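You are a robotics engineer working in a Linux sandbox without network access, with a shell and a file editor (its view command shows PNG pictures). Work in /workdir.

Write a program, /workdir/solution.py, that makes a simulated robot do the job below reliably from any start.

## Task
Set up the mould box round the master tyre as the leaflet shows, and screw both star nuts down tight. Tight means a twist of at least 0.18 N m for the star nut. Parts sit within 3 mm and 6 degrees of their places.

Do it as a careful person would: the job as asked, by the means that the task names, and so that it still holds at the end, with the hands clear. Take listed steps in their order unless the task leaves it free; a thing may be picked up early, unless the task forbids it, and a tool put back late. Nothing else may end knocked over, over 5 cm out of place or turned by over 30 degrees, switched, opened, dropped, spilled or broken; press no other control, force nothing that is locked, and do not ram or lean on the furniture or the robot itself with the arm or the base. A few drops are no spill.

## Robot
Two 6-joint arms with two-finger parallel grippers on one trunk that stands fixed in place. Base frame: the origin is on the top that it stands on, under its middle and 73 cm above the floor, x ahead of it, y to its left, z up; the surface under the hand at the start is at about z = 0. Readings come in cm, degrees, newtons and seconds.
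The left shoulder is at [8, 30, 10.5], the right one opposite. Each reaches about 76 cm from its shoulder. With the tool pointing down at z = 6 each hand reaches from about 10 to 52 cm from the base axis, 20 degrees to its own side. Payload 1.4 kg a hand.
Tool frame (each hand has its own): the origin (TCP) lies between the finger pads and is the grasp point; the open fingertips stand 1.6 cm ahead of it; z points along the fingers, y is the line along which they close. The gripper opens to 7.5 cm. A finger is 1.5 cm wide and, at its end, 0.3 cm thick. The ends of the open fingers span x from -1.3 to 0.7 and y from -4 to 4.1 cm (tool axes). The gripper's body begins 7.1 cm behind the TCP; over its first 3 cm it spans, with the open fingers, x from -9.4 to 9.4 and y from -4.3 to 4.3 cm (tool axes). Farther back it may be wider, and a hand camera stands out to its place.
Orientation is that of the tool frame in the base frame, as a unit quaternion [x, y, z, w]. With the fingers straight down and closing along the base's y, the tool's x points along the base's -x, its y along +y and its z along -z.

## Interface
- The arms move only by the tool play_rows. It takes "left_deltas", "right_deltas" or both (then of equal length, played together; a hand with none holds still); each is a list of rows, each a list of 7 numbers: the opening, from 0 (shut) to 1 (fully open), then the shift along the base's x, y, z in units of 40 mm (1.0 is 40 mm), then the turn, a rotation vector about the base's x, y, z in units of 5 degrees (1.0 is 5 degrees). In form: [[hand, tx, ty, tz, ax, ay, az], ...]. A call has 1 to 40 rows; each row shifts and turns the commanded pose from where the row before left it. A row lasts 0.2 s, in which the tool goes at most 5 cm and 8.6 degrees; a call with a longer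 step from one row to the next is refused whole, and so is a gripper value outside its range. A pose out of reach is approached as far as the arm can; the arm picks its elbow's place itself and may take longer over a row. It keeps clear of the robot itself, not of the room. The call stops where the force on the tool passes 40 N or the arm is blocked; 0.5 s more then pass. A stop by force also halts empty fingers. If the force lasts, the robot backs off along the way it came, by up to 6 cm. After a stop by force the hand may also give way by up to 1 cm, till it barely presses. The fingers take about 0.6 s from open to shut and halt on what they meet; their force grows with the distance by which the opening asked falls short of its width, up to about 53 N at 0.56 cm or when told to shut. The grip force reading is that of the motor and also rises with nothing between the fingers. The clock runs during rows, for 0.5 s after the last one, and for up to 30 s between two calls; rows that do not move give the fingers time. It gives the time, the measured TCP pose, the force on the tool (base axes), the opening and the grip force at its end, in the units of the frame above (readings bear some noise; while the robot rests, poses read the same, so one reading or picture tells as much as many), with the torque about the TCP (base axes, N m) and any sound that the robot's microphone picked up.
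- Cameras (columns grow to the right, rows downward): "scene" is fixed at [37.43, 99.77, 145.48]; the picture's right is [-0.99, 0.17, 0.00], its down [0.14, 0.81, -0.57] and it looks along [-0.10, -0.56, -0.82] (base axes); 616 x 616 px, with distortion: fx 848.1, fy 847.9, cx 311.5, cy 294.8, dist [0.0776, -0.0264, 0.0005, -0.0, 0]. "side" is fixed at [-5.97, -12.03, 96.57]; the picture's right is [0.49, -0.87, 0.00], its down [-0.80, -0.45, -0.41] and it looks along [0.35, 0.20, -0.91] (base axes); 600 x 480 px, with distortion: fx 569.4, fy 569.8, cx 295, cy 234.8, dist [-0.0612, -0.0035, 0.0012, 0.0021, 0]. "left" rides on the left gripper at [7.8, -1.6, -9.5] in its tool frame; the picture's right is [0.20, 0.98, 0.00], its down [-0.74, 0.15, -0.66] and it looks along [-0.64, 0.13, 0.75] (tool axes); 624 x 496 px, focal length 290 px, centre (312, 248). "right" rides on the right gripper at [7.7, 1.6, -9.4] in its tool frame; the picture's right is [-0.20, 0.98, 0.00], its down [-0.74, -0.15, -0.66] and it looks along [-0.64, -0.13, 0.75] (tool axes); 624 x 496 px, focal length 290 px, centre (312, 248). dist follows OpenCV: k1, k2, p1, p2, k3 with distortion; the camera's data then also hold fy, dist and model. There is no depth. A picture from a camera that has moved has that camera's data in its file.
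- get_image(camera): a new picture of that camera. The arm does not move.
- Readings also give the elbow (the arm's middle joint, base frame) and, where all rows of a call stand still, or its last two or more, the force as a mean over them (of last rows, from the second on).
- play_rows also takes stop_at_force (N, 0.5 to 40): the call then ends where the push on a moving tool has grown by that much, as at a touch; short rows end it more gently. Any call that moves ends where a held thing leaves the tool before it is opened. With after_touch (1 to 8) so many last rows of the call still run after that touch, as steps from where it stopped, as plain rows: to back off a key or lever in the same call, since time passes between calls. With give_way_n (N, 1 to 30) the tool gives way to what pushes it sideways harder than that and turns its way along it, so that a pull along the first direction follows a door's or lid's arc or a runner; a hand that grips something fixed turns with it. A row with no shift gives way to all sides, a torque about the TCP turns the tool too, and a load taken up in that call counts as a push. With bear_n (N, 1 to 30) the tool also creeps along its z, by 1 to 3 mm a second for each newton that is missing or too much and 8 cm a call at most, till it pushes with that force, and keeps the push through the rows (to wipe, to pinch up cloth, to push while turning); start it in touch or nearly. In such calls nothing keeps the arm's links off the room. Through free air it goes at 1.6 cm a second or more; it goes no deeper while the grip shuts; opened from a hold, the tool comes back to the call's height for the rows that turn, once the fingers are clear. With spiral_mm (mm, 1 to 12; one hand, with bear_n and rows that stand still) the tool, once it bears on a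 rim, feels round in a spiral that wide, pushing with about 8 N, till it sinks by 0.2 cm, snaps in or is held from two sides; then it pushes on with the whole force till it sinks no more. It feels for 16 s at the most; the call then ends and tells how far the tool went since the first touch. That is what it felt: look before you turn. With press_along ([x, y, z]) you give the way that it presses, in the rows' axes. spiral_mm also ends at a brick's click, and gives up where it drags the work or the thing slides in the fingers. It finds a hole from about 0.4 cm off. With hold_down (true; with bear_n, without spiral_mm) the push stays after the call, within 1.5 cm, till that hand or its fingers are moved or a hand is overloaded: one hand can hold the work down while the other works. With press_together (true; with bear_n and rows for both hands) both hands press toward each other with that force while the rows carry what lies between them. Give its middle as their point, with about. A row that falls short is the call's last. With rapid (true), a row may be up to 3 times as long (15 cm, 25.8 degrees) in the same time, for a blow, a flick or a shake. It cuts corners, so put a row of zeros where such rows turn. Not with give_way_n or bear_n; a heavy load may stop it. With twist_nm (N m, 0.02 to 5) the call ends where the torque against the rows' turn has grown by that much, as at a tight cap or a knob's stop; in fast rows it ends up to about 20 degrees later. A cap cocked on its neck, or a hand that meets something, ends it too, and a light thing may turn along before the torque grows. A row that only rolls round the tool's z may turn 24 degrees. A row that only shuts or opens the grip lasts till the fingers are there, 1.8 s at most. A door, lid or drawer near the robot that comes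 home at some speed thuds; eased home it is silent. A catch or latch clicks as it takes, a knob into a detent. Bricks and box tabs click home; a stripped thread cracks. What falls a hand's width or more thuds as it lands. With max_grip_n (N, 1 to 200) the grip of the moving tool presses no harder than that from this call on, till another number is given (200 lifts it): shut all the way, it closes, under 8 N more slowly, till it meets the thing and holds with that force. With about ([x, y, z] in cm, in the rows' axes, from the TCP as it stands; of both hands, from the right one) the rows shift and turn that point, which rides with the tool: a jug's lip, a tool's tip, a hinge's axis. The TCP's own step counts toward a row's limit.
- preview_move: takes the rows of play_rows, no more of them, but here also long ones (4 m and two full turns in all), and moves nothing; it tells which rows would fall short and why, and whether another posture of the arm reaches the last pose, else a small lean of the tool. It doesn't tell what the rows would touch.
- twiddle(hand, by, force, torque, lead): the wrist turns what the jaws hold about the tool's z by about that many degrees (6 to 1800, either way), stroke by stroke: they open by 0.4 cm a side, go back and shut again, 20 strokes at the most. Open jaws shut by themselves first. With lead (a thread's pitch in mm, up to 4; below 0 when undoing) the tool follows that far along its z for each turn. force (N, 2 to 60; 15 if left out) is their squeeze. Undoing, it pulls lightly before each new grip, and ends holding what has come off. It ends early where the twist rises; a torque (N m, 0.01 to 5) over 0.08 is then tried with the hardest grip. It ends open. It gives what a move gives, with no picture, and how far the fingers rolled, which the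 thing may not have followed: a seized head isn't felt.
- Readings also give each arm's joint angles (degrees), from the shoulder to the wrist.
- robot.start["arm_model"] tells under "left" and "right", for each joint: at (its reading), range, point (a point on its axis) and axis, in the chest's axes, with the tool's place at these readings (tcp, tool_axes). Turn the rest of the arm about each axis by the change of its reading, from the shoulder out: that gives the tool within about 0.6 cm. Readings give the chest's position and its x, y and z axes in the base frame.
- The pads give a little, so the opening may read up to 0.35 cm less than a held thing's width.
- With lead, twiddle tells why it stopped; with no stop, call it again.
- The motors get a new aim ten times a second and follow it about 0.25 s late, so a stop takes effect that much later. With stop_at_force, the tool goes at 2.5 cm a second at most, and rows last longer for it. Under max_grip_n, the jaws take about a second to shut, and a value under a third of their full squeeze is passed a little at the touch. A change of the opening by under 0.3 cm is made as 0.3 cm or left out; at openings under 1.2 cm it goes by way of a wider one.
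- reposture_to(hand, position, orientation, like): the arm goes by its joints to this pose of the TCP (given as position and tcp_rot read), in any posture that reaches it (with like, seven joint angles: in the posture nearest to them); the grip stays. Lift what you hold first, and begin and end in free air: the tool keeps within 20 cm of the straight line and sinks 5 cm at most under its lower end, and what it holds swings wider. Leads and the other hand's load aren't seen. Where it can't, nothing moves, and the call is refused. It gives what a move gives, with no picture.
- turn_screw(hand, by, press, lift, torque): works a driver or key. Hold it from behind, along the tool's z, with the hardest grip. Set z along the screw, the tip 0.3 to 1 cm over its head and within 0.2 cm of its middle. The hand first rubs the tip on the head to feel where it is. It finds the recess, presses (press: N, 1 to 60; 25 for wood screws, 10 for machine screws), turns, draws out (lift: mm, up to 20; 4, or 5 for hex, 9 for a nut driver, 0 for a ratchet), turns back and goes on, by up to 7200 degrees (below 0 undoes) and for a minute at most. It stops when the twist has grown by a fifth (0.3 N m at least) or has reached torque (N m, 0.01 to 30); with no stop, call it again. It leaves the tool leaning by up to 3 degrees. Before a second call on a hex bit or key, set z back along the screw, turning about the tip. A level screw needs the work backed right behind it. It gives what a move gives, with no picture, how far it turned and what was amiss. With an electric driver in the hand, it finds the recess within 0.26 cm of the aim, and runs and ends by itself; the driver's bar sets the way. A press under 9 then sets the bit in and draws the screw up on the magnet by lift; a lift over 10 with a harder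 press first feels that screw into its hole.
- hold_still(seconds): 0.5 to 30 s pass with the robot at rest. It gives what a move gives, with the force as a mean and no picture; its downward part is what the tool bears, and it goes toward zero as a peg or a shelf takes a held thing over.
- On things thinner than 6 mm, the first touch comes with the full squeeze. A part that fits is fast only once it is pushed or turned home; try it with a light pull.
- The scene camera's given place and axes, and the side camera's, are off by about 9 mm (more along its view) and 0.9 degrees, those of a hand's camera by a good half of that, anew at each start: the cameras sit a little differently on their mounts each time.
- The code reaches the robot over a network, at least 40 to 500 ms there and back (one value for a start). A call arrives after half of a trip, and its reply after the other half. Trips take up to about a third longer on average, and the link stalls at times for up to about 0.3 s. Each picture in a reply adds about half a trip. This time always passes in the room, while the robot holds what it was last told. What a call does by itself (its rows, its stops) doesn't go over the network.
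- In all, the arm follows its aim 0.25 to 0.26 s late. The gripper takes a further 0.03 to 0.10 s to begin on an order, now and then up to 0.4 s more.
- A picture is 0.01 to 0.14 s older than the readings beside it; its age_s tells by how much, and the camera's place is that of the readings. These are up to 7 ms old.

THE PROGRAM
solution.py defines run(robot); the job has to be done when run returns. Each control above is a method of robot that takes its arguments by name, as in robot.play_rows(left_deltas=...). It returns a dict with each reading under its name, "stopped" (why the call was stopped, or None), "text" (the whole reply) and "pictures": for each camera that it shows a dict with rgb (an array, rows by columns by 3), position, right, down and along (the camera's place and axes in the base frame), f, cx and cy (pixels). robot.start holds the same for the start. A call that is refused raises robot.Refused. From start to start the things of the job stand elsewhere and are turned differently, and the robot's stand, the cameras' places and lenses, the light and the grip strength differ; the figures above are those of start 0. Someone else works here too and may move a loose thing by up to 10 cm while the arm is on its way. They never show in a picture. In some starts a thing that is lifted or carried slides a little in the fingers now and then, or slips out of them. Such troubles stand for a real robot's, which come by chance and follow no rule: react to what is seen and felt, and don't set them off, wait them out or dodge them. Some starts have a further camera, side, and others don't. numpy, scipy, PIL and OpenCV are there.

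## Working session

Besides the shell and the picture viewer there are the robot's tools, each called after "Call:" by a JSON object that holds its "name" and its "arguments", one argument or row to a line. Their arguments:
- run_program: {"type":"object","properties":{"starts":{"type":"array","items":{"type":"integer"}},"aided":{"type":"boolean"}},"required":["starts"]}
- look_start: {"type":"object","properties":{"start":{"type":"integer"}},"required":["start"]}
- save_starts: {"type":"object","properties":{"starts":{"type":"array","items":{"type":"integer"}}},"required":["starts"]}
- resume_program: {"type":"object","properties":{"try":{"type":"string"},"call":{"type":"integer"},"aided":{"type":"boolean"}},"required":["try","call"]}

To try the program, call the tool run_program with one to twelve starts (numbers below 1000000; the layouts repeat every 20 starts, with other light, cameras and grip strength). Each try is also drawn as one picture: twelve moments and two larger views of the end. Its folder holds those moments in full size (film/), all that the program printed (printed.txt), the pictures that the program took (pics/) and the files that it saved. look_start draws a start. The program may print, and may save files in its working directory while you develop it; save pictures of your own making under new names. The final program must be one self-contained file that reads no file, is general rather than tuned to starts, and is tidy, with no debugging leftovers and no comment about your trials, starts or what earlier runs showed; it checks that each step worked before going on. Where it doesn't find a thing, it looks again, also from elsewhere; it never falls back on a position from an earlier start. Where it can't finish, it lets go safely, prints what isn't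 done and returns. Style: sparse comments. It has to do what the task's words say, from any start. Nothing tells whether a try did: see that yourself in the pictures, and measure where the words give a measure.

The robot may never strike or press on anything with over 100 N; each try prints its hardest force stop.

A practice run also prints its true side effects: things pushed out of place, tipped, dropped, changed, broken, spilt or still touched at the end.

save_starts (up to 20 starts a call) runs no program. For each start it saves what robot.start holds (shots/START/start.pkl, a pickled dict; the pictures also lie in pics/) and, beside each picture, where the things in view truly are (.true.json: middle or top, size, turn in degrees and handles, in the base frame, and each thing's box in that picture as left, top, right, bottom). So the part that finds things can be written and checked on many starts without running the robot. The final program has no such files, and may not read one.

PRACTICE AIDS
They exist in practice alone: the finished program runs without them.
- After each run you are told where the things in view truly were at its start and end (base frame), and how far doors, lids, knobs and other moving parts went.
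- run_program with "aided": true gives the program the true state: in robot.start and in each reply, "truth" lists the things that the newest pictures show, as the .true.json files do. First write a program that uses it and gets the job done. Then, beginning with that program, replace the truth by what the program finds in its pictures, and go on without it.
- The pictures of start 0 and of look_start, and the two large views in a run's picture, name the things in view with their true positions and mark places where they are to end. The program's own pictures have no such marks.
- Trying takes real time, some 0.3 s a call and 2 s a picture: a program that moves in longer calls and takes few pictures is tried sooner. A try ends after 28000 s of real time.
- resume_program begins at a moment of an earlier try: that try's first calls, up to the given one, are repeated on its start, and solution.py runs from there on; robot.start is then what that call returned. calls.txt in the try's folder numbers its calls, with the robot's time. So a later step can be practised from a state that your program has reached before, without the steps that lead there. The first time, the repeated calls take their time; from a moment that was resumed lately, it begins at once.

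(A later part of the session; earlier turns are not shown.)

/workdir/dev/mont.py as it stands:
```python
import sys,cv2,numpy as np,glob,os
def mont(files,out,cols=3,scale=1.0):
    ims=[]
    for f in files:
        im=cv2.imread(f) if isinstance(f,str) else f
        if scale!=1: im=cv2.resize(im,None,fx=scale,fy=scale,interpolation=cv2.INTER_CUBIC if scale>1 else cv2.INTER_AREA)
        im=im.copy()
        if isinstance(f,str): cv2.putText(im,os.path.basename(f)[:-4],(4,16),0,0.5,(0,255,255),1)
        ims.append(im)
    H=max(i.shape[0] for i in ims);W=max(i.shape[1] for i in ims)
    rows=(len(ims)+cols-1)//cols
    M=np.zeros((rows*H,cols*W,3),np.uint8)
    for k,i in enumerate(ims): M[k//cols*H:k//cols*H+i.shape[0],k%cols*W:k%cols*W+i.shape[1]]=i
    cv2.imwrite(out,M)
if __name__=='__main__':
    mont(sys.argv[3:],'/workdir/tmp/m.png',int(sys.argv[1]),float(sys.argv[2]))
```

```bash
cd /workdir; cat src/10_geo.py src/20_shapes.py src/25_models.py
```

```text
"""Builds the mould box round the master tyre and screws both star nuts down.

Lengths are in cm. Poses are 4 x 4 matrices in the board's frame: its origin lies on the
table under the middle of the base plate, and y runs along the plate toward the long walls.
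The hand cameras find that frame in every picture, which also calibrates the arms.
"""
import collections
import itertools

import cv2
import numpy as np
from scipy.spatial import ConvexHull
from scipy.spatial.transform import Rotation


class Trouble(Exception):
    """A step did not work."""


# ---------------------------------------------------------------- poses

def frame(rot=np.eye(3), at=(0, 0, 0)):
    pose = np.eye(4)
    pose[:3, :3], pose[:3, 3] = rot, at
    return pose


def shift(x=0.0, y=0.0, z=0.0):
    return frame(at=(x, y, z))


def turn(axis, degrees):
    i, j = {'x': (1, 2), 'y': (2, 0), 'z': (0, 1)}[axis]
    c, s = np.cos(np.radians(degrees)), np.sin(np.radians(degrees))
    pose = np.eye(4)
    pose[i, i], pose[i, j], pose[j, i], pose[j, j] = c, -s, s, c
    return pose


def inv(pose):
    return frame(pose[:3, :3].T, -pose[:3, :3].T @ pose[:3, 3])


def nudge(step):
    """The pose for a shift (cm) and a rotation vector (degrees)."""
    return frame(cv2.Rodrigues(np.radians(np.asarray(step[3:], float)))[0], step[:3])


def offset(pose):
    return np.r_[pose[:3, 3], Rotation.from_matrix(pose[:3, :3]).as_rotvec(degrees=True)]


def apart(a, b):
    """Distance and angle between two poses."""
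    step = offset(inv(a) @ b)
    return np.linalg.norm(step[:3]), np.linalg.norm(step[3:])


def blend(a, b, share):
    return a @ nudge(offset(inv(a) @ b) * share)


def carry(pose, points):
    return np.asarray(points) @ pose[:3, :3].T + pose[:3, 3]


def unit(v):
    return v / (np.linalg.norm(v, axis=-1, keepdims=True) + 1e-12)


def spread(*sigmas):
    return np.diag(np.square(np.array(sigmas, float)))


DOWN = turn('y', 180)


def pointing(yaw, lean):
    """Fingers down, turned by yaw and leaning away from the hand's camera."""
    return turn('z', yaw) @ turn('y', -lean) @ DOWN


# ---------------------------------------------------------------- kinematics

JOINT_LOW = np.array([-148.0, -88, 20, -88, 2, -118])
JOINT_HIGH = np.array([173.0, 118, 175, 88, 178, 118])
UPPER_ARM, FOREARM, WRIST, HAND = 26.4, (24.5, 0, 6.0), 7.4, (-4.4, 0, -16.63)


def links(side, q):
    """Frames of shoulder, elbow, wrist, hand joint and tool; side is 1 (left) or -1."""
    shoulder = shift(6, 30 * side, 10.5) @ turn('z', -side * q[0]) @ shift(2) @ turn('y', q[1])
    elbow = shoulder @ shift(z=UPPER_ARM) @ turn('y', q[2] - 90)
    wrist = elbow @ shift(*FOREARM) @ turn('y', q[3] - 90)
    hand = wrist @ shift(z=-WRIST) @ turn('x', side * (q[4] - 90))
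    return shoulder, elbow, wrist, hand, hand @ turn('z', side * q[5]) @ shift(*HAND) @ DOWN


def solve_joints(side, tool):
    rot = tool[:3, :3] @ DOWN[:3, :3]
    hand = tool[:3, 3] - rot @ HAND - (6, 30 * side, 10.5)
    heading = np.degrees(np.arctan2(hand[1], hand[0]))
    rot = turn('z', -heading)[:3, :3] @ rot
    pitch = np.arctan2(rot[0, 2], rot[2, 2])
    ahead = np.hypot(hand[0], hand[1]) - 2 + WRIST * np.sin(pitch)
    up = hand[2] + WRIST * np.cos(pitch)
    a, b, c = UPPER_ARM, np.linalg.norm(FOREARM), np.hypot(ahead, up)
    if not 5 < c < a + b:
        return None
    shoulder = np.arctan2(ahead, up) - np.arccos((a * a + c * c - b * b) / (2 * a * c))
    elbow = np.pi - np.arccos((a * a + b * b - c * c) / (2 * a * b)) + np.arctan2(FOREARM[2], FOREARM[0])
    bend = np.degrees([shoulder, elbow, pitch - shoulder - elbow + np.pi])
    sway = np.degrees(np.arcsin(np.clip(-rot[1, 2], -1, 1)))
    roll = np.degrees(np.arctan2(rot[1, 0], rot[1, 1]))
    return np.r_[-side * heading, bend, 90 + side * sway, side * roll]


def joint_room(q):
    return -90.0 if q is None else float(min((q - JOINT_LOW).min(), (JOINT_HIGH - q).min()))


# ---------------------------------------------------------------- shapes

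def box(half_x, half_y, low, high, x=0.0, y=0.0):
    return np.array(list(itertools.product((x - half_x, x + half_x), (y - half_y, y + half_y), (low, high))))


def ring(radius, z, x=0.0, y=0.0, count=24):
    a = 2 * np.pi * np.arange(count) / count
    radius = radius * 2 / (1 + np.cos(np.pi / count))
    return np.c_[x + radius * np.cos(a), y + radius * np.sin(a), np.full(count, z)]


def rod(radius, low, high, x=0.0, y=0.0, count=24):
    return np.r_[ring(radius, low, x, y, count), ring(radius, high, x, y, count)]


def along(a, b, step):
    count = max(1, round(np.linalg.norm(b - a) / step))
    return np.c_[a + np.outer((np.arange(count) + 0.5) / count, b - a), np.tile(unit(b - a), (count, 1))]


PLAIN, TONED, RULED = 0, 1, 2


def outline(corners, step, kind=PLAIN, facing=1):
    """Marks round a level polygon: point, direction, surface normal, outward direction, kind."""
    marks = np.vstack([along(a, b, step) for a, b in zip(corners, np.roll(corners, -1, 0))])
    normal = np.tile((0.0, 0, facing), (len(marks), 1))
    return np.c_[marks, normal, np.cross(marks[:, 3:], (0, 0, 1)), np.full(len(marks), kind)]


def oblong(half_x, half_y, z, x=0.0, y=0.0):
    return box(half_x, half_y, z, z, x, y)[[0, 4, 6, 2]]


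class Shape:
    """Convex blocks with marks on their faces.

    The edges of the drawn blocks are looked for in pictures, the solid ones only hide and
    obstruct. tone is the change of colour on crossing the outline inward.
    """

    def __init__(self, drawn=(), solid=(), marks=(), tone=None, step=0.2, grain=0.6, sunk=0.02, rims=TONED, sharp=0.5):
        hulls = [ConvexHull(block) for block in (*drawn, *solid)]
        faces = [np.unique(hull.equations.round(5), axis=0) for hull in hulls]
        self.blocks = [hull.points[hull.vertices] for hull in hulls]
        self.planes = np.vstack(faces)
        self.starts = np.cumsum([0] + [len(f) for f in faces[:-1]])
        self.marks, self.sunk = np.vstack([np.zeros((0, 13)), *marks]), sunk
        self.tone = None if tone is None else unit(np.array(tone, np.float32))
        self.rims, self.sharp = PLAIN if tone is None else rims, sharp
        edges = np.vstack([np.zeros((0, 12)), *(self._edges(hull, step) for hull in hulls[:len(drawn)])])
        wedge = 0.01 * unit(edges[:, 6:9] - edges[:, 9:12])
        bare = np.minimum(self.depth(edges[:, :3] + wedge), self.depth(edges[:, :3] - wedge)) > 1e-5
        self.edges = edges[bare]
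        points = np.vstack([*self.blocks, *(self._edges(hull, grain)[:, :3] for hull in hulls)])
        self.points = points[np.unique(np.round(points * 3 / grain), axis=0, return_index=True)[1]]
        self.middle = (points.min(0) + points.max(0)) / 2
        self.radius = np.linalg.norm(points - self.middle, axis=1).max()

    @staticmethod
    def _edges(hull, step):
        rows, normals = [], hull.equations[:, :3]
        for i, corners in enumerate(hull.simplices):
            for k, j in enumerate(hull.neighbors[i]):
                if j > i and normals[i] @ normals[j] < 0.9999:
                    line = along(*hull.points[np.delete(corners, k)], step)
                    rows.append(np.c_[line, np.tile(np.r_[normals[i], normals[j]], (len(line), 1))])
        return np.vstack(rows)

    def depth(self, points):
        """How far points lie outside, at the least; below zero inside."""
        heights = points @ self.planes[:, :3].T + self.planes[:, 3]
        return np.maximum.reduceat(heights, self.starts, axis=1).min(1, initial=np.inf)

    def first_hit(self, eye, points, pad=0.0):
        """Where the rays from the eye meet the shape, as a share of the way to the points."""
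        slope = (points - eye) @ self.planes[:, :3].T
        with np.errstate(divide='ignore', invalid='ignore'):
            share = (pad - self.planes[:, 3] - self.planes[:, :3] @ eye) / slope
        enter = np.maximum.reduceat(np.where(slope < 0, share, -np.inf), self.starts, axis=1)
        leave = np.minimum.reduceat(np.where(slope >= 0, share, np.inf), self.starts, axis=1)
        return np.where((enter < leave) & (enter > 0), enter, np.inf).min(1, initial=np.inf)

    def seen_from(self, eye):
        """Visible edges as rows of point, direction, outward direction and kind."""
        point, first, second = self.edges[:, :3], self.edges[:, 6:9], self.edges[:, 9:12]
        sight = unit(eye - point)
        a, b = (first * sight).sum(1), (second * sight).sum(1)
        rim = (a > 0) != (b > 0)
        crease = (np.minimum(a, b) > 0.12) & ((first * second).sum(1) < self.sharp)
        edges = np.c_[self.edges[:, :6], unit(first + second), rim * self.rims][rim | crease]
        marks = self.marks[(unit(eye - self.marks[:, :3]) * self.marks[:, 6:9]).sum(1) > 0.2]
        hit = self.first_hit(eye, edges[:, :3] + 0.04 * edges[:, 6:9])
        edges[hit < np.inf, 9] = PLAIN
        clear = self.first_hit(eye, marks[:, :3] + self.sunk * marks[:, 6:9]) > 0.998
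        return np.r_[edges[hit > 0.998], np.delete(marks[clear], (6, 7, 8), 1)]


def gap(these, those, enough=4.0):
    """The least distance between two lists of (shape, pose), up to enough."""
    least = enough
    for (a, at_a), (b, at_b) in itertools.product(these, those):
        b_in_a = inv(at_a) @ at_b
        if np.linalg.norm(carry(b_in_a, b.middle) - a.middle) < a.radius + b.radius + least:
            for one, other, move in ((a, b, b_in_a), (b, a, inv(b_in_a))):
                points = carry(move, other.points)
                near = np.linalg.norm(points - one.middle, axis=1) < one.radius + max(least, 0)
                if near.any():
                    least = min(least, one.depth(points[near]).min())
    return least


# ---------------------------------------------------------------- the things of the job

MAT_TOP, PLATE_TOP, STUD_TOP, STUD_Y = 0.9, 2.7, 8.8, 7.2
GROOVE_X, GROOVE_Y, GROOVE_FLOOR = 3.7, 5.3, 1.9
RACK_X, RACK_TOP, RACK_SLOTS, LONG_RACK_Y, SHORT_RACK_Y = 5.8, 2.65, (2.55, 9.05), 22.0, -30.5
WALL_HEIGHT = 4.8
COLLAR_TOP, PIN_TOP = 3.2, 4.55


def make_board():
    lines = [np.r_[x, y, MAT_TOP, direction, 0, 0, 1, 0, 0, 0, RULED]
             for i in range(-7, 8) for j in range(-18, 19)
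             for x, y, direction in ((2 * i, 2 * j + 1, (0, 1, 0)), (2 * i + 1, 2 * j, (1, 0, 0)))]
    racks = [(5.27, 7.01, RACK_X, LONG_RACK_Y), (5.27, 4.3, RACK_X, SHORT_RACK_Y)]
    return Shape(
        drawn=[rod(0.29, PLATE_TOP, STUD_TOP - 0.1, y=y, count=12) for y in (STUD_Y, -STUD_Y)],
        solid=[box(5.8, 8.8, MAT_TOP, PLATE_TOP), rod(0.39, PLATE_TOP, PIN_TOP, count=8),
               rod(0.8, PLATE_TOP, COLLAR_TOP, count=8),
               *(box(a, b, MAT_TOP, RACK_TOP, x, y) for a, b, x, y in racks),
               *(box(0.4, 1.7, MAT_TOP, 1.77, x, -18.5) for x in (0.53, 9.53))],
        marks=[outline(oblong(5.81, 8.81, PLATE_TOP), 0.35, TONED),
               outline(oblong(GROOVE_X + 0.335, GROOVE_Y + 0.335, PLATE_TOP), 0.45),
               outline(oblong(GROOVE_X - 0.335, GROOVE_Y - 0.335, PLATE_TOP), 0.45),
               *(outline(oblong(a, b, RACK_TOP, x, y), 0.6) for a, b, x, y in racks),
               outline(oblong(16, 38, MAT_TOP), 1.5), lines],
        tone=(0.8, 0.5, 0.3), step=0.4, rims=PLAIN)


def make_nut(core=1.15, lobe=0.335, reach=1.01, hub=0.71, waist=-0.3, bore=0.31):
    lobes = [rod(lobe, waist, 0.8, *corner[:2], count=12) for corner in unit(ring(1, 0, count=6)) * reach]
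    return Shape(drawn=[rod(core, waist, 0.8), *lobes], solid=[rod(hub, -0.8, waist, count=12)],
                 marks=[outline(ring(bore, 0.8, count=16), 1), outline(ring(bore, -0.8, count=12), 1, facing=-1),
                        outline(ring(hub, -0.8), 1, facing=-1)],
                 tone=(-0.4, -0.75, -0.5), step=0.15)


def make_tyre(radius=2.295, inner=1.335, hub=0.455, bore=0.41):
    return Shape(drawn=[rod(radius, -0.85, 0.85, count=48)],
                 marks=[outline(ring(r, z * up, count=n), 1, facing=up) for up in (1, -1)
                        for r, z, n in ((inner, 0.85, 32), (bore, hub, 16))],
                 tone=(-0.3, -0.75, -0.6), step=0.3, sunk=0.45)


def make_bar(thick=0.71, foot=0.85, neck=1.53, under=2.28, rim=1.7, top=2.38, bore=0.36, lip=1.46):
    funnel = [np.r_[ring(foot, thick, count=32), ring(neck, under, count=32)], rod(rim, under, top, count=32)]
    return Shape(drawn=[box(8.4, 1.9, 0, thick), *funnel],
                 marks=[*(outline(ring(bore, thick, x, count=16), 1) for x in (STUD_Y, -STUD_Y)),
                        outline(ring(lip, top), 1)],
                 tone=(-0.75, -0.3, 0.55), step=0.3)


# Cuts through a finger: height, span along x and thickness.
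FINGER_TIP = [(1.612, -0.502, 0.543, 0.258), (0.923, -1.162, 0.614, 0.335), (-0.338, -2.166, 0.584, 0.58),
              (-1.139, -2.666, 0.604, 0.716)]
FINGER_FACE = [(-3.4, -3.367, 0.6, 1.668)]
FINGER_ROOT = [(-3.2, -5.1, 0.65, 1.65), (-4.7, -7.5, 1.0, 2.4), (-5.3, -9.4, 1.2, 2.6), (-6.9, -9.4, 1.2, 2.7)]


def finger_blocks(side, sections, gape=0.0):
    cuts = [box((front - back) / 2, thick / 2, z, z, (front + back) / 2, side * (thick + gape) / 2)
            for z, back, front, thick in sections]
    return [np.r_[a, b] for a, b in zip(cuts, cuts[1:])]


def make_jaws(width):
    blocks = [block for side in (1, -1) for block in finger_blocks(side, FINGER_TIP + FINGER_FACE, width)]
    jaws = Shape(drawn=blocks, tone=(-1, -1, -1), step=0.12)
    jaws.edges = jaws.edges[(jaws.edges[:, 0] > -2.9) & (jaws.edges[:, 2] > -3.3)]
    return jaws


def make_palm(side):
    boom = np.r_[box(0.6, 0.6, -13, -11.5, -2), box(0.6, 0.6, -12, -10.6, 8, -1.6 * side)]
    return Shape(solid=[box(5.1, 4.4, -9, -6.3, -4.5), rod(3.0, -19, -9, -4.4, count=8),
                        box(1.5, 2.0, -11.2, -9, -8), boom, box(1.5, 1.5, -12.4, -9.55, 8.7, -1.7 * side)], grain=1.5)


def make_wall(half, tone=None, thick=0.3, height=2.4, inset=0.1, drop=0.1):
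    block = np.r_[box(half, thick, drop - height, height - drop), box(half - inset, thick - inset, -height, height)]
    return Shape(drawn=[block], tone=tone, step=0.15, grain=0.4, sharp=0.8)


def make_leaflet(depth=19.3, height=26.5, half=21.0):
    return Shape(drawn=[np.r_[box(depth / 2, half, 0, 0, depth / 2), box(0.1, half, height, height, depth)]],
                 tone=(0.7, 0.4, 0.6), step=0.8, grain=2.0)


BOARD, NUT, TYRE, BAR, LEAFLET = make_board(), make_nut(), make_tyre(), make_bar(), make_leaflet()
LONG_WALL, SHORT_WALL = make_wall(5.6), make_wall(3.35, (0.4, -0.4, -0.8))
GROUND = Shape(solid=[box(16, 38, -1, MAT_TOP), box(70, 90, -5, 0)], grain=3.0)
FINGERS = {side: Shape(solid=finger_blocks(side, FINGER_TIP + FINGER_ROOT), grain=0.4) for side in (1, -1)}
PALMS = {side: make_palm(side) for side in (1, -1)}


def gripper(side, tool, width):
    return [(FINGERS[s], tool @ shift(y=s * width / 2)) for s in (1, -1)] + [(PALMS[side], tool)]
```

```bash
cd /workdir; cat src/30_vision.py
```

```text
# ---------------------------------------------------------------- seeing

class Shot:
    """A picture, the camera's pose and the parts of the robot that block the view."""

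    def __init__(self, picture, camera, blockers):
        self.rgb = np.asarray(picture['rgb'])
        self.focal, self.centre = picture['f'], np.array([picture['cx'], picture['cy']]) - 0.5
        self.size = np.array(self.rgb.shape[1::-1])
        self.camera, self.blockers = camera, blockers
        level = np.median(self.rgb[:self.size[1] // 2, :, 1]) + 5
        self.image = cv2.GaussianBlur(self.rgb.astype(np.float32) * np.float32(100 / level), (0, 0), 0.7)

    def project(self, points):
        local = carry(inv(self.camera), points)
        return local[..., :2] / np.maximum(local[..., 2:], 0.3) * self.focal + self.centre

    def inside(self, pixels, border=3):
        return ((pixels > border) & (pixels < self.size - 1 - border)).all(-1)

    def sample(self, pixels, image=None):
        pixels = pixels.astype(np.float32)
        return cv2.remap(self.image if image is None else image, pixels[..., 0], pixels[..., 1],
                         cv2.INTER_LINEAR, borderMode=cv2.BORDER_REPLICATE)

    def unhidden(self, points, things, pad=0.08):
        clear, eye = np.ones(len(points), bool), self.camera[:3, 3]
        for shape, pose in things:
            back = inv(pose)
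            start, ends = carry(back, eye), carry(back, points)
            rays = unit(ends - start)
            aside = np.linalg.norm(np.cross(rays, shape.middle - start), axis=1)
            near = clear & (aside < shape.radius + pad)
            if near.any():
                clear[near] = shape.first_hit(start, ends[near] - 2.5 * pad * rays[near], pad) > 1
        return clear

    def cover(self, things, grow=3):
        """The pixels that the things take up."""
        mask = np.zeros(self.rgb.shape[:2], np.uint8)
        for shape, pose in things:
            for block in shape.blocks:
                points = carry(pose, block)
                if carry(inv(self.camera), points)[:, 2].max() > 1:
                    pixels = np.clip(self.project(points), -9000, 9000).round().astype(np.int32)
                    cv2.fillConvexPoly(mask, cv2.convexHull(pixels), 1)
        return cv2.dilate(mask, np.ones((2 * grow + 1,) * 2, np.uint8)) > 0

    def edges(self, shape, pose, things):
        """The edges of the shape that show in this picture, in its own frame."""
        edges = shape.seen_from(carry(inv(pose), self.camera[:3, 3]))
        edges = edges[self.inside(self.project(carry(pose, edges[:, :3])))]
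        return edges[self.unhidden(carry(pose, edges[:, :3]), [*things, *self.blockers])]

    def normals(self, edges, pose):
        points = carry(pose, edges[:, :3])
        pixels = self.project(points)
        run = unit(self.project(points + 0.01 * edges[:, 3:6] @ pose[:3, :3].T) - pixels)
        normal = run[:, ::-1] * (1, -1)
        outward = self.project(points + 0.01 * edges[:, 6:9] @ pose[:3, :3].T) - pixels
        return pixels, normal * np.where((outward * normal).sum(1) < 0, -1, 1)[:, None]

    def match(self, edges, pose, tone, reach):
        """Searches across each edge; gives the pixel found, the normal and whether there was one."""
        pixels, normal = self.normals(edges, pose)
        steps = np.arange(-reach - 2.5, reach + 2.6, 0.5)
        lines = pixels[:, None] + steps[:, None] * normal[:, None]
        run = (normal[:, ::-1] * (1, -1))[:, None]
        colour = sum(self.sample(lines + k * run) for k in (-1.2, 0, 1.2)) / 3
        change = colour[:, 3:-5] - colour[:, 5:-3]
        strength = np.linalg.norm(change, axis=2)
        least = np.full(len(edges), 4.0)
        if tone is not None:
            strength[(edges[:, 9:] == TONED) & (change @ tone < 0.15 * strength)] = 0
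        ruled = edges[:, 9] == RULED
        if ruled.any():
            grey = sum(self.sample(lines[ruled] + k * run[ruled]) for k in np.arange(-6, 6.1, 1.2)).mean(2) / 11
            strength[ruled] = (grey[:, 4:-4] - np.maximum(grey[:, 8:], grey[:, :-8])) * (np.ptp(grey, axis=1) < 18)[:, None]
            least[ruled] = 0.9 if reach < 5 else np.inf
        a, b, c, steps = strength[:, :-2], strength[:, 1:-1], strength[:, 2:], steps[5:-5]
        merit = ((b > a) & (b >= c)) * np.sqrt(np.maximum(b, 0)) * np.exp(-0.6 * (steps / reach) ** 2)
        best = np.arange(len(edges)), merit.argmax(1)
        across = steps[best[1]] + 0.25 * (a[best] - c[best]) / np.minimum(a[best] - 2 * b[best] + c[best], -1e-6)
        return pixels + across[:, None] * normal, normal, (merit[best] > 0) & (b[best] > least)


class Fit:
    """Fits a shape's pose to pictures. Its doubt (6 x 6) is about the guess, in the pivot's axes."""

    def __init__(self, shape, guess, pivot, doubt, shots, things=()):
        self.shape, self.pivot, self.doubt, self.shots, self.things = shape, pivot, doubt, shots, things
        self.anchor = inv(pivot) @ guess

    def pose_at(self, step):
        return self.pivot @ nudge(step) @ self.anchor

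    def scatter(self, count, blur, keep=4):
        """Tries many poses within the doubt and gives the steps whose outline suits best."""
        shot, random = self.shots[0], np.random.default_rng(len(self.shots[0].rgb) + count)
        guess = self.pose_at(np.zeros(6))
        edges = self.shape.seen_from(carry(inv(guess), shot.camera[:3, 3]))
        toned = self.shape.tone is not None
        edges = edges[edges[:, 9] == (TONED if toned else PLAIN)]
        edges = edges[::max(1, len(edges) // 80)]
        if len(edges) < 10:
            return []
        points = carry(self.anchor, edges[:, :3])
        ahead = points + 0.02 * edges[:, 3:6] @ self.anchor[:3, :3].T
        pixels, normal = shot.normals(edges, guess)
        run = shot.project(carry(self.pivot, ahead)) - pixels
        sense = np.sign((run[:, ::-1] * (1, -1) * normal).sum(1))
        grey = shot.image @ (self.shape.tone if toned else np.float32((0.3, 0.5, 0.8)))
        free = ~shot.cover(shot.blockers)
        free[[0, -1]], free[:, [0, -1]] = False, False
        slopes = np.dstack([cv2.Sobel(grey, cv2.CV_32F, *d) * free for d in ((1, 0), (0, 1))]) / 8
        root = np.linalg.cholesky(self.doubt)
        draws, scale = random.standard_normal((count, 6)), 0.3 * (300 / count) ** 0.2
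        for width in (blur, blur * 0.7, blur * 0.5, blur * 0.3):
            field = cv2.GaussianBlur(slopes, (0, 0), width) * free[..., None] * np.float32(2.5 * width)
            steps, merit = draws @ root.T, []
            for some in np.array_split(steps, len(steps) // 2000 + 1):
                rots = Rotation.from_rotvec(some[:, 3:], degrees=True).as_matrix().transpose(0, 2, 1)
                here, there = (shot.project(carry(self.pivot, p @ rots + some[:, None, :3])) for p in (points, ahead))
                slope = (shot.sample(here, field) * unit(there - here)[..., ::-1] * (-1, 1)).sum(2) * sense
                merit.append(((slope if toned else abs(slope)) / (abs(slope) + 35)).mean(1))
            order = np.argsort(0.002 * np.square(draws).sum(1) - np.concatenate(merit))
            draws = np.repeat(draws[order[:30]], 25, 0)
            draws, scale = draws + scale * random.standard_normal(draws.shape), scale * 0.55
        chosen, outlines = [], []
        for step in steps[order[:300]]:
            pixels = shot.project(carry(self.pivot @ nudge(step), points))
            if len(chosen) < keep and all(abs(pixels - other).mean() > blur / 2 for other in outlines):
                chosen.append(step)
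                outlines.append(pixels)
        return chosen

    def refine(self, step, reaches):
        """Gives the step, its doubt, the share of the outline that was found and how much was."""
        stiffness = np.linalg.inv(self.doubt)
        share, found, total = 0.0, 0, stiffness
        for turn_no, reach in enumerate(reaches):
            pose = self.pose_at(step)
            if turn_no % 2 == 0:
                visible = [(shot, shot.edges(self.shape, pose, self.things)) for shot in self.shots]
            matches = [(shot, edges, *shot.match(edges, pose, self.shape.tone, reach))
                       for shot, edges in visible if len(edges)]
            if not matches:
                break
            good = np.concatenate([match[4] for match in matches])
            kinds = np.concatenate([match[1][:, 9] for match in matches])
            for scale in (reach / 2, reach / 3, reach / 4):
                slope, miss = (np.concatenate(part) for part in zip(*(self._misses(step, *m[:4]) for m in matches)))
                weight = good / (1 + (miss / scale) ** 2) ** 2 / (0.4 + scale) ** 2
                total = stiffness + slope.T @ (slope * weight[:, None])
                step = step - np.linalg.solve(total, stiffness @ step + slope.T @ (weight * miss))
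            hits = good & (abs(miss) < 1.0)
            judged = kinds == (PLAIN if self.shape.tone is None else TONED)
            share, found = hits[judged].sum() / (judged.sum() + 3), int(hits.sum())
        return step, np.linalg.inv(total), share, found

    def _misses(self, step, shot, edges, pixels, normal):
        arms = carry(self.anchor, edges[:, :3]) @ nudge(step)[:3, :3].T
        view = inv(shot.camera) @ self.pivot
        local = carry(view, arms + step[:3])
        flat = local[:, :2] / local[:, 2:]
        pull = np.c_[normal, -(normal * flat).sum(1)] * shot.focal / local[:, 2:] @ view[:3, :3]
        miss = ((flat * shot.focal + shot.centre - pixels) * normal).sum(1)
        return np.c_[pull, np.radians(np.cross(arms, pull))], miss

    def solve(self, count=0, blur=4.0, reaches=(5, 3.5, 2.5, 2, 1.5)):
        """With a count, that many poses are tried first."""
        starts = [np.zeros(6)] + (self.scatter(count, blur) if count else [])
        results = [self.refine(start, reaches) for start in starts]
        strain = [result[0] @ np.linalg.solve(self.doubt, result[0]) for result in results]
        best = np.argmax([result[3] * np.exp(-s / 200) for result, s in zip(results, strain)])
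        self.step, self.left, self.share, self.found = results[best]
        self.pose, self.strain = self.pose_at(self.step), strain[best]
        return self
```

```bash
cd /workdir; cat src/40_arm.py src/45_grasps.py
```

```text
# ---------------------------------------------------------------- an arm

FULL_OPENING = 7.5
EYES = {1: nudge([7.76, -1.626, -9.415, -34.376, -27.923, 74.707]),
        -1: nudge([7.775, 1.615, -9.396, -29.458, -36.265, 96.805])}
BASE, JOINTS, EYE, PASSING = slice(0, 6), slice(6, 12), slice(12, 18), slice(18, 24)
PASSING_DOUBT = spread(0.07, 0.07, 0.07, 0.16, 0.16, 0.16)


class Arm:
    """Its state holds the errors of base, joints and hand camera, and a passing one of the tool."""

    def __init__(self, robot, name):
        self.robot, self.name, self.side = robot, name, 1 if name == 'left' else -1
        self.state = np.r_[-34.0, -5.0, np.zeros(22)]
        self.doubt = spread(5, 9, 0.7, 0.7, 0.7, 2, 0.7, 0.7, 1, 2, 2, 2, 0.32, 0.33, 0.62, 0.35, 0.35, 0.35, *[0] * 6)
        self.doubt[PASSING, PASSING] = PASSING_DOUBT
        self.opening, self.reading, self.load, self.other = FULL_OPENING, None, None, None
        self.note(robot.start)

    def note(self, reply):
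        """Takes over the readings of a reply."""
        rot = Rotation.from_quat(reply[self.name + '_tcp_rot']).as_matrix()
        before, self.reading = self.reading, frame(rot, reply[self.name + '_position'])
        self.joints = solve_joints(self.side, self.reading)
        if self.joints is None:
            self.joints = np.delete(reply[self.name + '_joint angles'], 2)
        self.width = reply[self.name + '_gripper_width']
        if before is not None:
            far, angle = apart(before, self.reading)
            kept = np.ones(24)
            kept[PASSING] = np.exp(-min(far + angle / 2, 0.15) - far / 12 - angle / 25)
            self.state, self.doubt = self.state * kept, self.doubt * np.outer(kept, kept)
            self.doubt[PASSING, PASSING] += (1 - kept[-1] ** 2) * PASSING_DOUBT

    def tool_at(self, joints, state=None):
        state = self.state if state is None else state
        return nudge(state[BASE]) @ links(self.side, joints + state[JOINTS])[-1] @ nudge(state[PASSING])

    def joints_for(self, tool):
        joints = solve_joints(self.side, inv(nudge(self.state[BASE])) @ tool @ inv(nudge(self.state[PASSING])))
        return None if joints is None else joints - self.state[JOINTS]

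    def room(self, tool):
        return joint_room(self.joints_for(tool))

    @property
    def tool(self):
        return self.tool_at(self.joints)

    @property
    def eye(self):
        return EYES[self.side] @ nudge(self.state[EYE])

    def camera_at(self, state):
        return self.tool_at(self.joints, state) @ EYES[self.side] @ nudge(state[EYE])

    def body(self, tool=None, width=None):
        """The gripper and what it holds."""
        tool = self.tool if tool is None else tool
        held = [(self.load.shape, tool @ self.load.in_hand)] if self.load else []
        return gripper(self.side, tool, self.width if width is None else width) + held

    # Calibration

    def picture(self):
        picture = self.robot.get_image(camera=self.name)['pictures'][self.name]
        return Shot(picture, self.tool @ self.eye, self.body() + self.other.body())

    def absorb(self, slope, fit):
        """Updates the state from a fit whose step depends on it by the slope."""
        gain = self.doubt @ slope.T @ np.linalg.inv(fit.doubt)
        self.state = self.state + gain @ fit.step
        self.doubt = self.doubt + gain @ (fit.left - fit.doubt) @ gain.T

    def find_fingers(self, shot):
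        """Calibrates the camera's place on the hand from the fingers' outline."""
        slope = -np.eye(24)[EYE]
        shot.camera, shot.blockers = self.eye, []
        fit = Fit(make_jaws(self.width), np.eye(4), self.eye, slope @ self.doubt @ slope.T, [shot])
        fit.solve(5000 if self.doubt[EYE, EYE][2, 2] > 0.05 else 0, 8, (12, 9, 6, 4, 3, 2, 1.5))
        if fit.share > 0.7:
            fit.left = np.linalg.inv(0.3 * np.linalg.inv(fit.left) + 0.7 * np.linalg.inv(fit.doubt))
            self.absorb(slope, fit)
        self.renew(shot)
        return fit.share > 0.7

    def renew(self, shot):
        shot.camera, shot.blockers = self.tool @ self.eye, self.body() + self.other.body()

    def find_board(self, shot, things):
        """Calibrates the arm from what the picture shows of the board."""
        slope = np.array([offset(inv(self.camera_at(self.state + 0.01 * e)) @ shot.camera) for e in np.eye(24)]).T / 0.01
        doubt = slope @ self.doubt @ slope.T
        vague = np.sqrt(np.trace(doubt[:3, :3]) + 0.12 * np.trace(doubt[3:, 3:]))
        fit = Fit(BOARD, np.eye(4), shot.camera, doubt, [shot], things)
        if vague > 4:
            fit.solve(30000, 12, (9, 7, 5, 3.5, 2.5, 2, 1.5, 1.5))
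        else:
            fit.solve(3000 if vague > 0.5 else 0, 4 + vague, (6, 4, 3, 2.5, 2, 1.5))
        shot.located = fit.strain < 40 and (fit.share > 0.65 and fit.found > 120 if vague > 1 else fit.found > 40)
        if shot.located:
            fit.left = np.linalg.inv(0.4 * np.linalg.inv(fit.left) + 0.6 * np.linalg.inv(fit.doubt))
            camera = inv(fit.pose) @ shot.camera
            self.absorb(slope, fit)
            gain = self.doubt @ slope.T @ np.linalg.inv(slope @ self.doubt @ slope.T)
            for _ in range(2):
                self.state += gain @ offset(inv(camera) @ self.camera_at(self.state))
            self.renew(shot)
        shot.fit, shot.vague = fit, vague
        return shot.located

    # Motion

    def play(self, poses, **options):
        """Takes the tool's reading through the poses; gives the reply."""
        rows, last = [], self.reading
        for pose in poses:
            spin = Rotation.from_matrix(pose[:3, :3] @ last[:3, :3].T).as_rotvec(degrees=True)
            rows.append(np.r_[self.opening / FULL_OPENING, (pose - last)[:3, 3] / 4, spin / 5].tolist())
            last = pose
        for first in range(0, len(rows), 40):
            reply = self.call('play_rows', **{self.name + '_deltas': rows[first:first + 40]}, **options)
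            if reply['stopped']:
                break
        return reply

    def call(self, control, **arguments):
        reply = getattr(self.robot, control)(**arguments)
        self.note(reply)
        self.other.note(reply)
        return reply

    def reading_for(self, tool):
        joints = self.joints_for(tool)
        if joint_room(joints) < -1:
            raise Trouble('a pose is out of reach')
        return links(self.side, joints)[-1]

    def slide(self, tool, pace=1.0, **options):
        """Moves in a straight line, by pace cm a row."""
        start = self.tool
        far, angle = apart(start, tool)
        count = max(1, int(np.ceil(max(far / pace, angle / min(6, 4 * pace)))))
        return self.play([self.reading_for(blend(start, tool, (i + 1) / count)) for i in range(count)], **options)

    def sweep(self, corners):
        """The joint angles on straight lines through the corners, about 2.5 cm apart."""
        path = []
        for a, b in zip(corners, corners[1:]):
            far, angle = apart(links(self.side, a)[-1], links(self.side, b)[-1])
            count = int(max(abs(b - a).max() / 5, far / 2.5, angle / 6)) + 1
            path += [a + (b - a) * (i + 1) / count for i in range(count)]
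        return path

    def raised(self, joints, height):
        joints = self.joints_for(shift(z=height) @ self.tool_at(joints)) if height else joints
        return None if joints is None else np.clip(joints, JOINT_LOW + 1, JOINT_HIGH - 1)

    def route(self, goal, things):
        """A path of joint angles that keeps clear of the things."""
        def clearance(tool):
            return gap(self.body(tool), things, 2.0)

        ends = [(tool, clearance(tool)) for tool in (self.tool, self.tool_at(goal))]

        def is_clear(joints, margin):
            tool = self.tool_at(joints)
            return clearance(tool) > min(margin, *(free - 0.25 + 0.05 * apart(tool, end)[0] for end, free in ends))

        for margin in (1.9, 0.7):
            for heights in sorted(itertools.product((0, 3, 6, 10, 15), repeat=2), key=sum):
                vias = [self.raised(end, height) for end, height in zip((self.joints, goal), heights) if height]
                if all(via is not None for via in vias):
                    path = self.sweep([self.joints, *vias, goal])
                    between = [(a + b) / 2 for a, b in zip([self.joints, *path], path)]
                    if all(is_clear(joints, margin) for joints in path + between):
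                        return path
        raise Trouble('no free way for the arm')

    def travel(self, goal, things):
        """Goes to a pose, or to joint angles, round the things."""
        goal = self.joints_for(goal) if goal.ndim == 2 else goal
        if joint_room(goal) < 0:
            raise Trouble('a pose is out of reach')
        reply = self.play([links(self.side, joints)[-1] for joints in self.route(goal, things)])
        if apart(self.tool, self.tool_at(goal))[0] > 2.5:
            raise Trouble('the arm did not get there')
        return reply

    def set_opening(self, width, **options):
        self.opening = float(np.clip(width, 0, FULL_OPENING))
        return self.play([self.reading], **options)
# ---------------------------------------------------------------- ways to hold the parts

Grasp = collections.namedtuple('Grasp', 'pose width cost')
LEANS = (0, 10, -10, 20, -20, 30, -30, 40, 50)
ON_EDGE = turn('x', 90)


def pinches(spots, yaws, leans, width, cost=0.0, axes=np.eye(4)):
    """Grasps with the fingers' last centimetre on the spots, each given as x, z and its cost."""
    return [Grasp(axes @ turn('z', yaw) @ shift(x, 0, z) @ pointing(0, lean) @ shift(z=-1.05), width,
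                  cost + extra + (min(abs(lean), abs(abs(lean) - 90), 180 - abs(lean)) / 30) ** 2)
            for x, z, extra in spots for yaw in yaws for lean in leans]


def wall_grasps(half):
    spots = [(x, 2.4 - depth, abs(x) / 2 + 1.5 * (1.4 - depth))
             for x in (0, 0.8, -0.8, 1.4, -1.4, half - 1.3, 1.3 - half) for depth in (1.4, 1.0, 0.65)]
    flat = [(x, 0.35, 1 + abs(x) / 4) for x in (0, half - 1.5, 1.5 - half)]
    return (pinches(spots, (0, 180), LEANS, 0.6)
            + [grasp for axes in (ON_EDGE, inv(ON_EDGE)) for grasp in pinches(flat, (0, 180), LEANS, 4.8, 1, axes)])


def nut_grasps():
    flats, lobes, around = range(0, 360, 60), range(30, 390, 60), range(0, 360, 30)
    return (pinches([(0, 0.2, 0)], flats, LEANS + (60, 75, 90, -60, -75, -90), 2.42)
            + pinches([(0, -0.2, 0)], flats, LEANS, 2.42, 0, DOWN)
            + pinches([(0, 0.25, 0)], lobes, (60, 75, 90, 105, 120, -60, -75, -90, -105, -120), 2.69, 1)
            + [grasp for yaw in around
               for grasp in pinches([(0, 0.1, 0)], (0, 180), (0,), 1.6, 1, turn('z', yaw) @ ON_EDGE)])


def tyre_grasps():
    around = range(0, 360, 20)
    return (pinches([(0, 0.0, 0)], around, LEANS, 4.6)
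            + [grasp for yaw in around
               for grasp in pinches([(0, 1.2, 0)], (0, 180), (0,), 1.7, 1, turn('z', yaw) @ ON_EDGE)])


def bar_grasps():
    spots = [(x, 0.68, abs(x) / 2) for x in (0, 1.5, -1.5, 3, -3)]
    under = [(x, -0.3, 1) for x in (0, 3, -3)]
    edge = [grasp for axes in (ON_EDGE, inv(ON_EDGE))
            for grasp in pinches([(x, 0.6, 1) for x in (4, -4)], (0, 180), LEANS, 0.7, 1, shift(z=0.35) @ axes)]
    return pinches(spots, (0, 180), LEANS, 3.8) + pinches(under, (0, 180), LEANS, 3.8, 1, DOWN) + edge
```

```bash
cd /workdir; cat dev/h.py dev/lib.py dev/v.py; cat solution.py
```

```text
from lib import *
import time
class Rec:
    def __init__(s,r): s.r=r;s.start=r.start;s.Refused=r.Refused;s.n=0;s.log=[];s.truth=r.start.get('truth')
    def __getattr__(s,k):
        f=getattr(s.r,k)
        def g(**a):
            r=f(**a);s.n+=1;s.truth=r.get('truth',s.truth);s.last=r
            s.log.append((k,a,{x:y for x,y in r.items() if x not in('pictures','truth')}))
            if r.get('stopped') or k not in('play_rows','get_image') or any(x in a for x in('bear_n','twist_nm')): print('   >>',s.n,k,tell(r))
            return r
        return g
def tell(r):
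    return ' | '.join(l for l in r['text'].split('\n') if not l.startswith(('left_','right_','chest','time_s','truth')))[:400]
class Part:
    def __init__(s,shape,pose): s.shape,s.pose,s.in_hand=shape,pose,None
class Env:
    def __init__(s,robot):
        s.r=Rec(robot);s.L=Arm(s.r,'left');s.R=Arm(s.r,'right');s.L.other=s.R;s.R.other=s.L;s.shots=[]
        tr=robot.start['truth'];s.c=np.array([t['centre'] for t in tr if t['name']=='mould base plate'][0]);s.c[2]=0
        s.parts={}
        for nm,sh,y in(('long',LONG_WALL,LONG_RACK_Y),('short',SHORT_WALL,SHORT_RACK_Y)):
            for i,x in enumerate(RACK_SLOTS): s.parts[nm+str(i)]=Part(sh,shift(x,y,MAT_TOP+2.4)@turn('z',90))
        k=0
        for t in tr:
            p=frame(at=np.array(t['centre'])-s.c)@turn('z',t['yaw'])
            if t['name']=='master tyre': s.parts['tyre']=Part(TYRE,p)
            if t['name']=='pouring bar': s.parts['bar']=Part(BAR,p@shift(z=-1.25))
            if t['name']=='star nut': s.parts['nut%d'%k]=Part(NUT,p);k+=1
        for a in(s.L,s.R):
            a.find_fingers(Shot(robot.start['pictures'][a.name],a.eye,[]))
            a.state[:2]=-s.c[:2];a.doubt[0,0]=a.doubt[1,1]=1;a.doubt[5,5]=.7
    def things(s,*but): return [(p.shape,p.pose) for p in s.parts.values() if p.in_hand is None and p not in but]
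    def obst(s,a,*but): return s.things(*but)+[(BOARD,np.eye(4)),(GROUND,np.eye(4)),(LEAFLET,shift(16))]+a.other.body()
    def go(s,a,T): a.travel(T,s.obst(a))
    def park(s,a): s.go(a,links_q(a))
    def look(s,a,tag=''):
        sh=a.picture();T=a.tool;a.find_board(sh,s.things());f=sh.fit
        print('  look',len(s.shots),tag,sh.located,'v%.2f sh%.2f n%d st%.1f'%(sh.vague,f.share,f.found,f.strain),offset(inv(T)@a.tool))
        s.shots.append(dict(pic=dict(rgb=sh.rgb,f=sh.focal,cx=312,cy=248),camera=sh.camera,tool=a.tool,width=a.width,side=a.side,tag=tag,parts={k:(p.pose if p.in_hand is None else a.tool@p.in_hand) for k,p in s.parts.items()},truth=s.r.truth))
        return sh
    def true(s,name,near=None):
        t=[t for t in s.r.truth if name in t['name']]
        if not t: return None
        if near is not None: t=[min(t,key=lambda t:np.linalg.norm(np.array(t['centre'])-s.c-near))]
        return np.array(t[0]['centre'])-s.c,t[0]['yaw'],t[0]['tilt']
    def calibrate(s,a):
        for yaw,lean,x,y,z in((-20,25,-8,8,17),(40,10,-2,10,14),(-70,15,0,6,14)):
            T=shift(x,y*a.side,z)@pointing(yaw*a.side,lean)
            if a.room(T)>3: s.go(a,T);s.look(a,'cal')
    def locate(s,p,sh,sg=(.3,.3,.04,.3,.3,10),count=500):
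        f=Fit(p.shape,p.pose,frame(at=p.pose[:3,3]),spread(*sg),[sh],s.things(p)+[(BOARD,np.eye(4))]).solve(count)
        print('  locate sh%.2f n%d'%(f.share,f.found),f.step,np.sqrt(np.diag(f.left)));p.pose=f.pose;return f
    def inhand(s,a,sh,sg=(.1,.04,.1,1,2,1)):
        p=a.load;sh.blockers=gripper(a.side,a.tool,a.width)
        f=Fit(p.shape,a.tool@p.in_hand,a.tool,spread(*sg),[sh]).solve(500)
        print('  inhand sh%.2f n%d'%(f.share,f.found),f.step,np.sqrt(np.diag(f.left)));p.in_hand=inv(a.tool)@f.pose;s.shots[-1]['parts']={k:(q.pose if q.in_hand is None else a.tool@q.in_hand) for k,q in s.parts.items()};return f
    def err(s,a,T): d=a.tool@inv(T);return np.r_[a.tool[:3,3]-T[:3,3],offset(d)[3:]]
    def save(s): pickle.dump(dict(shots=s.shots,log=s.r.log,c=s.c),open('log.pkl','wb'))
def links_q(a): return np.array([-20,-20,105,78,90,0.])
def settle(a,T,point=(0,0,0),tol=0.05,n=6):
    for i in range(n):
        d=carry(a.tool,point)-carry(T,point)
        if np.linalg.norm(d*(1,1,.4))<tol and apart(a.tool,T)[1]<0.35: break
        a.slide(T)
    print('  settle',i,carry(a.tool,point)-carry(T,point),round(apart(a.tool,T)[1],2))
def st(E,a,T=None):
    l=E.r.last
    print('   at',a.tool[:3,3] if T is None else E.err(a,T),'F',l[a.name+'_force'],'T',l[a.name+'_wrist_torque'],'w',a.width,l[a.name+'_gripper_force'])
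def pick(E,a,p,g,w,lift=4,force=25,sg=(.3,.3,.04,.3,.3,10),gape=2.0):
    a.opening=min(7.5,w+gape)
    E.go(a,shift(z=4.5)@p.pose@g);sh=E.look(a,'pre');E.locate(p,sh,sg)
    T=p.pose@g;a.slide(shift(z=2.4)@T);settle(a,shift(z=2.4)@T,tol=.1);a.slide(T,.6);settle(a,T,tol=.08)
    a.set_opening(0,max_grip_n=force);st(E,a,T)
    p.in_hand=inv(a.tool)@p.pose;p.in_hand[1,3]=0;a.load=p
    a.slide(shift(z=lift)@a.tool,.5);st(E,a)
    sh=E.look(a,'held');E.inhand(a,sh)
def hover(E,a,goal,h,point):
    p=a.load
    E.go(a,shift(z=h+(2 if h<3 else .8))@goal@inv(p.in_hand));sh=E.look(a,'hover');E.inhand(a,sh,(.05,.03,.05,.5,1,.5))
    T=shift(z=h+.25)@goal@inv(p.in_hand);a.slide(T,.6);settle(a,T,carry(p.in_hand,point),tol=.1);sh=E.look(a,'hover2');E.inhand(a,sh,(.05,.03,.05,.5,1,.5))
    T=shift(z=h+.25)@goal@inv(p.in_hand);settle(a,T,carry(p.in_hand,point))
def release(E,a,w,up=4,gape=.7):
    p=a.load;a.set_opening(w+gape);st(E,a);p.pose=a.tool@p.in_hand;p.in_hand=None;a.load=None
    a.slide(shift(z=up)@a.tool,.6);sh=E.look(a,'after');E.locate(p,sh,(.1,.1,.2,2,2,1))
    print('  pose',offset(p.pose))
def quiet():
    sys.stdout=open('log.txt','w',buffering=1)
GR={id(LONG_WALL):wall_grasps(5.6),id(SHORT_WALL):wall_grasps(3.35),id(NUT):nut_grasps(),id(TYRE):tyre_grasps(),id(BAR):bar_grasps()}
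def choose(E,p,goals,arms,ok=lambda g:True,h=3):
    C=[];ob=E.things(p)+[(BOARD,np.eye(4)),(LEAFLET,shift(16))]
    for a in arms:
        for g in filter(ok,GR[id(p.shape)]):
            T=p.pose@g.pose;r=min(a.room(T),a.room(shift(z=4.5)@T))
            if r<2 or T[2,2]>-.5: continue
            for G in goals:
                U=G@g.pose;r2=min(a.room(U),a.room(shift(z=h)@U))
                if r2>2: C.append((g.cost+4/r+4/r2,a,g,G,T,U,r,r2))
    C.sort(key=lambda c:c[0]);best=None
    for c,a,g,G,T,U,r,r2 in C:
        if best and c>best[0]: break
        f1=gap(gripper(a.side,T,g.width+1.2),ob,1);f2=gap(gripper(a.side,U,g.width+.35),ob,1)
        if min(f1,f2)>0.05:
            c+=.3/f1+.3/f2
            if not best or c<best[0]: best=(c,a,g,G,f1,f2,r,r2)
    c,a,g,G,*x=best;print('choose',c,a.name,offset(g.pose),np.array(x));return a,g,G
def checkpoint(E,name):
    st=dict(c=E.c,parts={k:p.pose for k,p in E.parts.items()},arms=[(a.state,a.doubt,a.opening) for a in(E.L,E.R)])
    pickle.dump(st,open(f'/workdir/tmp/ck_{name}.pkl','wb'));print('CHECKPOINT',name,E.r.n)
def restore(robot,name):
    E=Env.__new__(Env);E.r=Rec(robot);E.L=Arm(E.r,'left');E.R=Arm(E.r,'right');E.L.other=E.R;E.R.other=E.L;E.shots=[]
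    st=pickle.load(open(f'/workdir/tmp/ck_{name}.pkl','rb'));E.c=st['c']
    E.parts={k:Part(dict(tyre=TYRE,long=LONG_WALL,shor=SHORT_WALL,bar=BAR,nut0=NUT,nut1=NUT)[k[:4]],p) for k,p in st['parts'].items()}
    for a,s in zip((E.L,E.R),st['arms']): a.state,a.doubt,a.opening=s
    return E
def down(E,a,goal,h,extra=0.3,step=0.3):
    T=goal@inv(a.load.in_hand);z0=a.tool[2,3];n=int((h+.25+extra)/step)+1
    for i in range(n):
        a.play([shift(z=-step/2)@a.reading,shift(z=-step)@a.reading]);st(E,a,T)
        if a.tool[2,3]-T[2,3]>h+.25-step*(i+1)+0.55: break
import glob,sys,os,pickle
_src=''.join(open(f).read() for f in sorted(glob.glob('/workdir/src/*.py')))
_name=f'/workdir/tmp/_all_{os.getpid()%7}.py'
open(_name,'w').write(_src)
exec(compile(_src,_name,'exec'))
np.set_printoptions(precision=2,suppress=True,linewidth=200)
sys.path.insert(0,'/workdir/dev')
from mont import mont
def overlay(shot,items,k=2,crop=None,gamma=True):
    a=shot.rgb[:,:,::-1].astype(float)
    if gamma: a=np.clip((a/np.median(a[:248]))**0.8*125,0,255)
    im=cv2.resize(a.astype(np.uint8),None,fx=k,fy=k,interpolation=cv2.INTER_CUBIC)
    for n,(shape,pose) in enumerate(items):
        e=shot.edges(shape,pose,[x for i,x in enumerate(items) if i!=n and x[0] is not GROUND])
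        if not len(e): continue
        for p,kd in zip((shot.project(carry(pose,e[:,:3]))+0.5)*k-0.5,e[:,9]):
            cv2.circle(im,(int(round(p[0])),int(round(p[1]))),0 if k<3 else 1,[(0,255,255),(0,0,255),(255,255,255)][int(kd)],-1)
    if crop is not None:
        c=np.clip(shot.project(np.array(crop[0],float)),crop[1],shot.size-crop[1]).astype(int)
        im=im[(c[1]-crop[1])*k:(c[1]+crop[1])*k,(c[0]-crop[1])*k:(c[0]+crop[1])*k]
    return im
from lib import *
SH=dict(tyre='TYRE',long='LONG_WALL',shor='SHORT_WALL',bar='BAR',nut0='NUT',nut1='NUT')
def load(run=None):
    run=sorted(glob.glob('/workdir/runs/*'))[-1] if run is None else glob.glob(f'/workdir/runs/{run}*')[0]
    return pickle.load(open(run+'/log.pkl','rb'))
def mk(e): return Shot(e['pic'],e['camera'],gripper(e['side'],e['tool'],e['width']))
def items(e): return [(BOARD,np.eye(4))]+[(globals()[SH[k[:4]]],p) for k,p in e['parts'].items()]
if __name__=='__main__':
    D=load(sys.argv[1] if sys.argv[1]!='-' else None)
    mont([overlay(mk(D['shots'][int(i)]),items(D['shots'][int(i)]),2)[:680] for i in sys.argv[2:]],'/workdir/tmp/m.png',2,0.75)
import sys; sys.path.insert(0,'/workdir/dev')
from h import *
def run(robot):
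    quiet();E=restore(robot,'long');L,R=E.L,E.R
    try:
        E.go(R,shift(-4,-8,15)@pointing(20,20));E.look(R);E.go(R,shift(0,-12,13)@pointing(60,20));E.look(R)
        for i in(0,1):
            p=E.parts['short%d'%i];print('SHORT')
            a,g,goal=choose(E,p,[shift(0,5.3*(1-2*i),4.3)@turn('z',k) for k in(0,180)],[R],h=5.4)
            pick(E,a,p,g.pose,.6,sg=(.1,.1,.04,1,1,.5),lift=3.5)
            hover(E,a,goal,4.8,(0,0,-2.4));a.slide(shift(z=1.05)@goal@inv(p.in_hand),.3);st(E,a,goal@inv(p.in_hand));sh=E.look(a);E.inhand(a,sh,(.05,.03,.05,.5,1,.5))
            settle(a,shift(z=1.05)@goal@inv(p.in_hand),carry(p.in_hand,(0,0,-2.4)));down(E,a,goal,.8)
            release(E,a,.6);p.pose=goal;print(E.true('short',goal[:3,3]))
        p=E.parts['bar'];print('BAR')
        a,g,goal=choose(E,p,[shift(0,0,6.7)@turn('z',k) for k in(90,-90)],[R],h=4)
        pick(E,a,p,g.pose,3.8,sg=(.2,.2,.1,1,1,2),lift=3.5,gape=1.6)
        hover(E,a,goal,2.1,(0,0,0));down(E,a,goal,2.1);release(E,a,3.8);p.pose=goal;print(E.true('bar'))
        checkpoint(E,'bar')
    finally: E.save()
```

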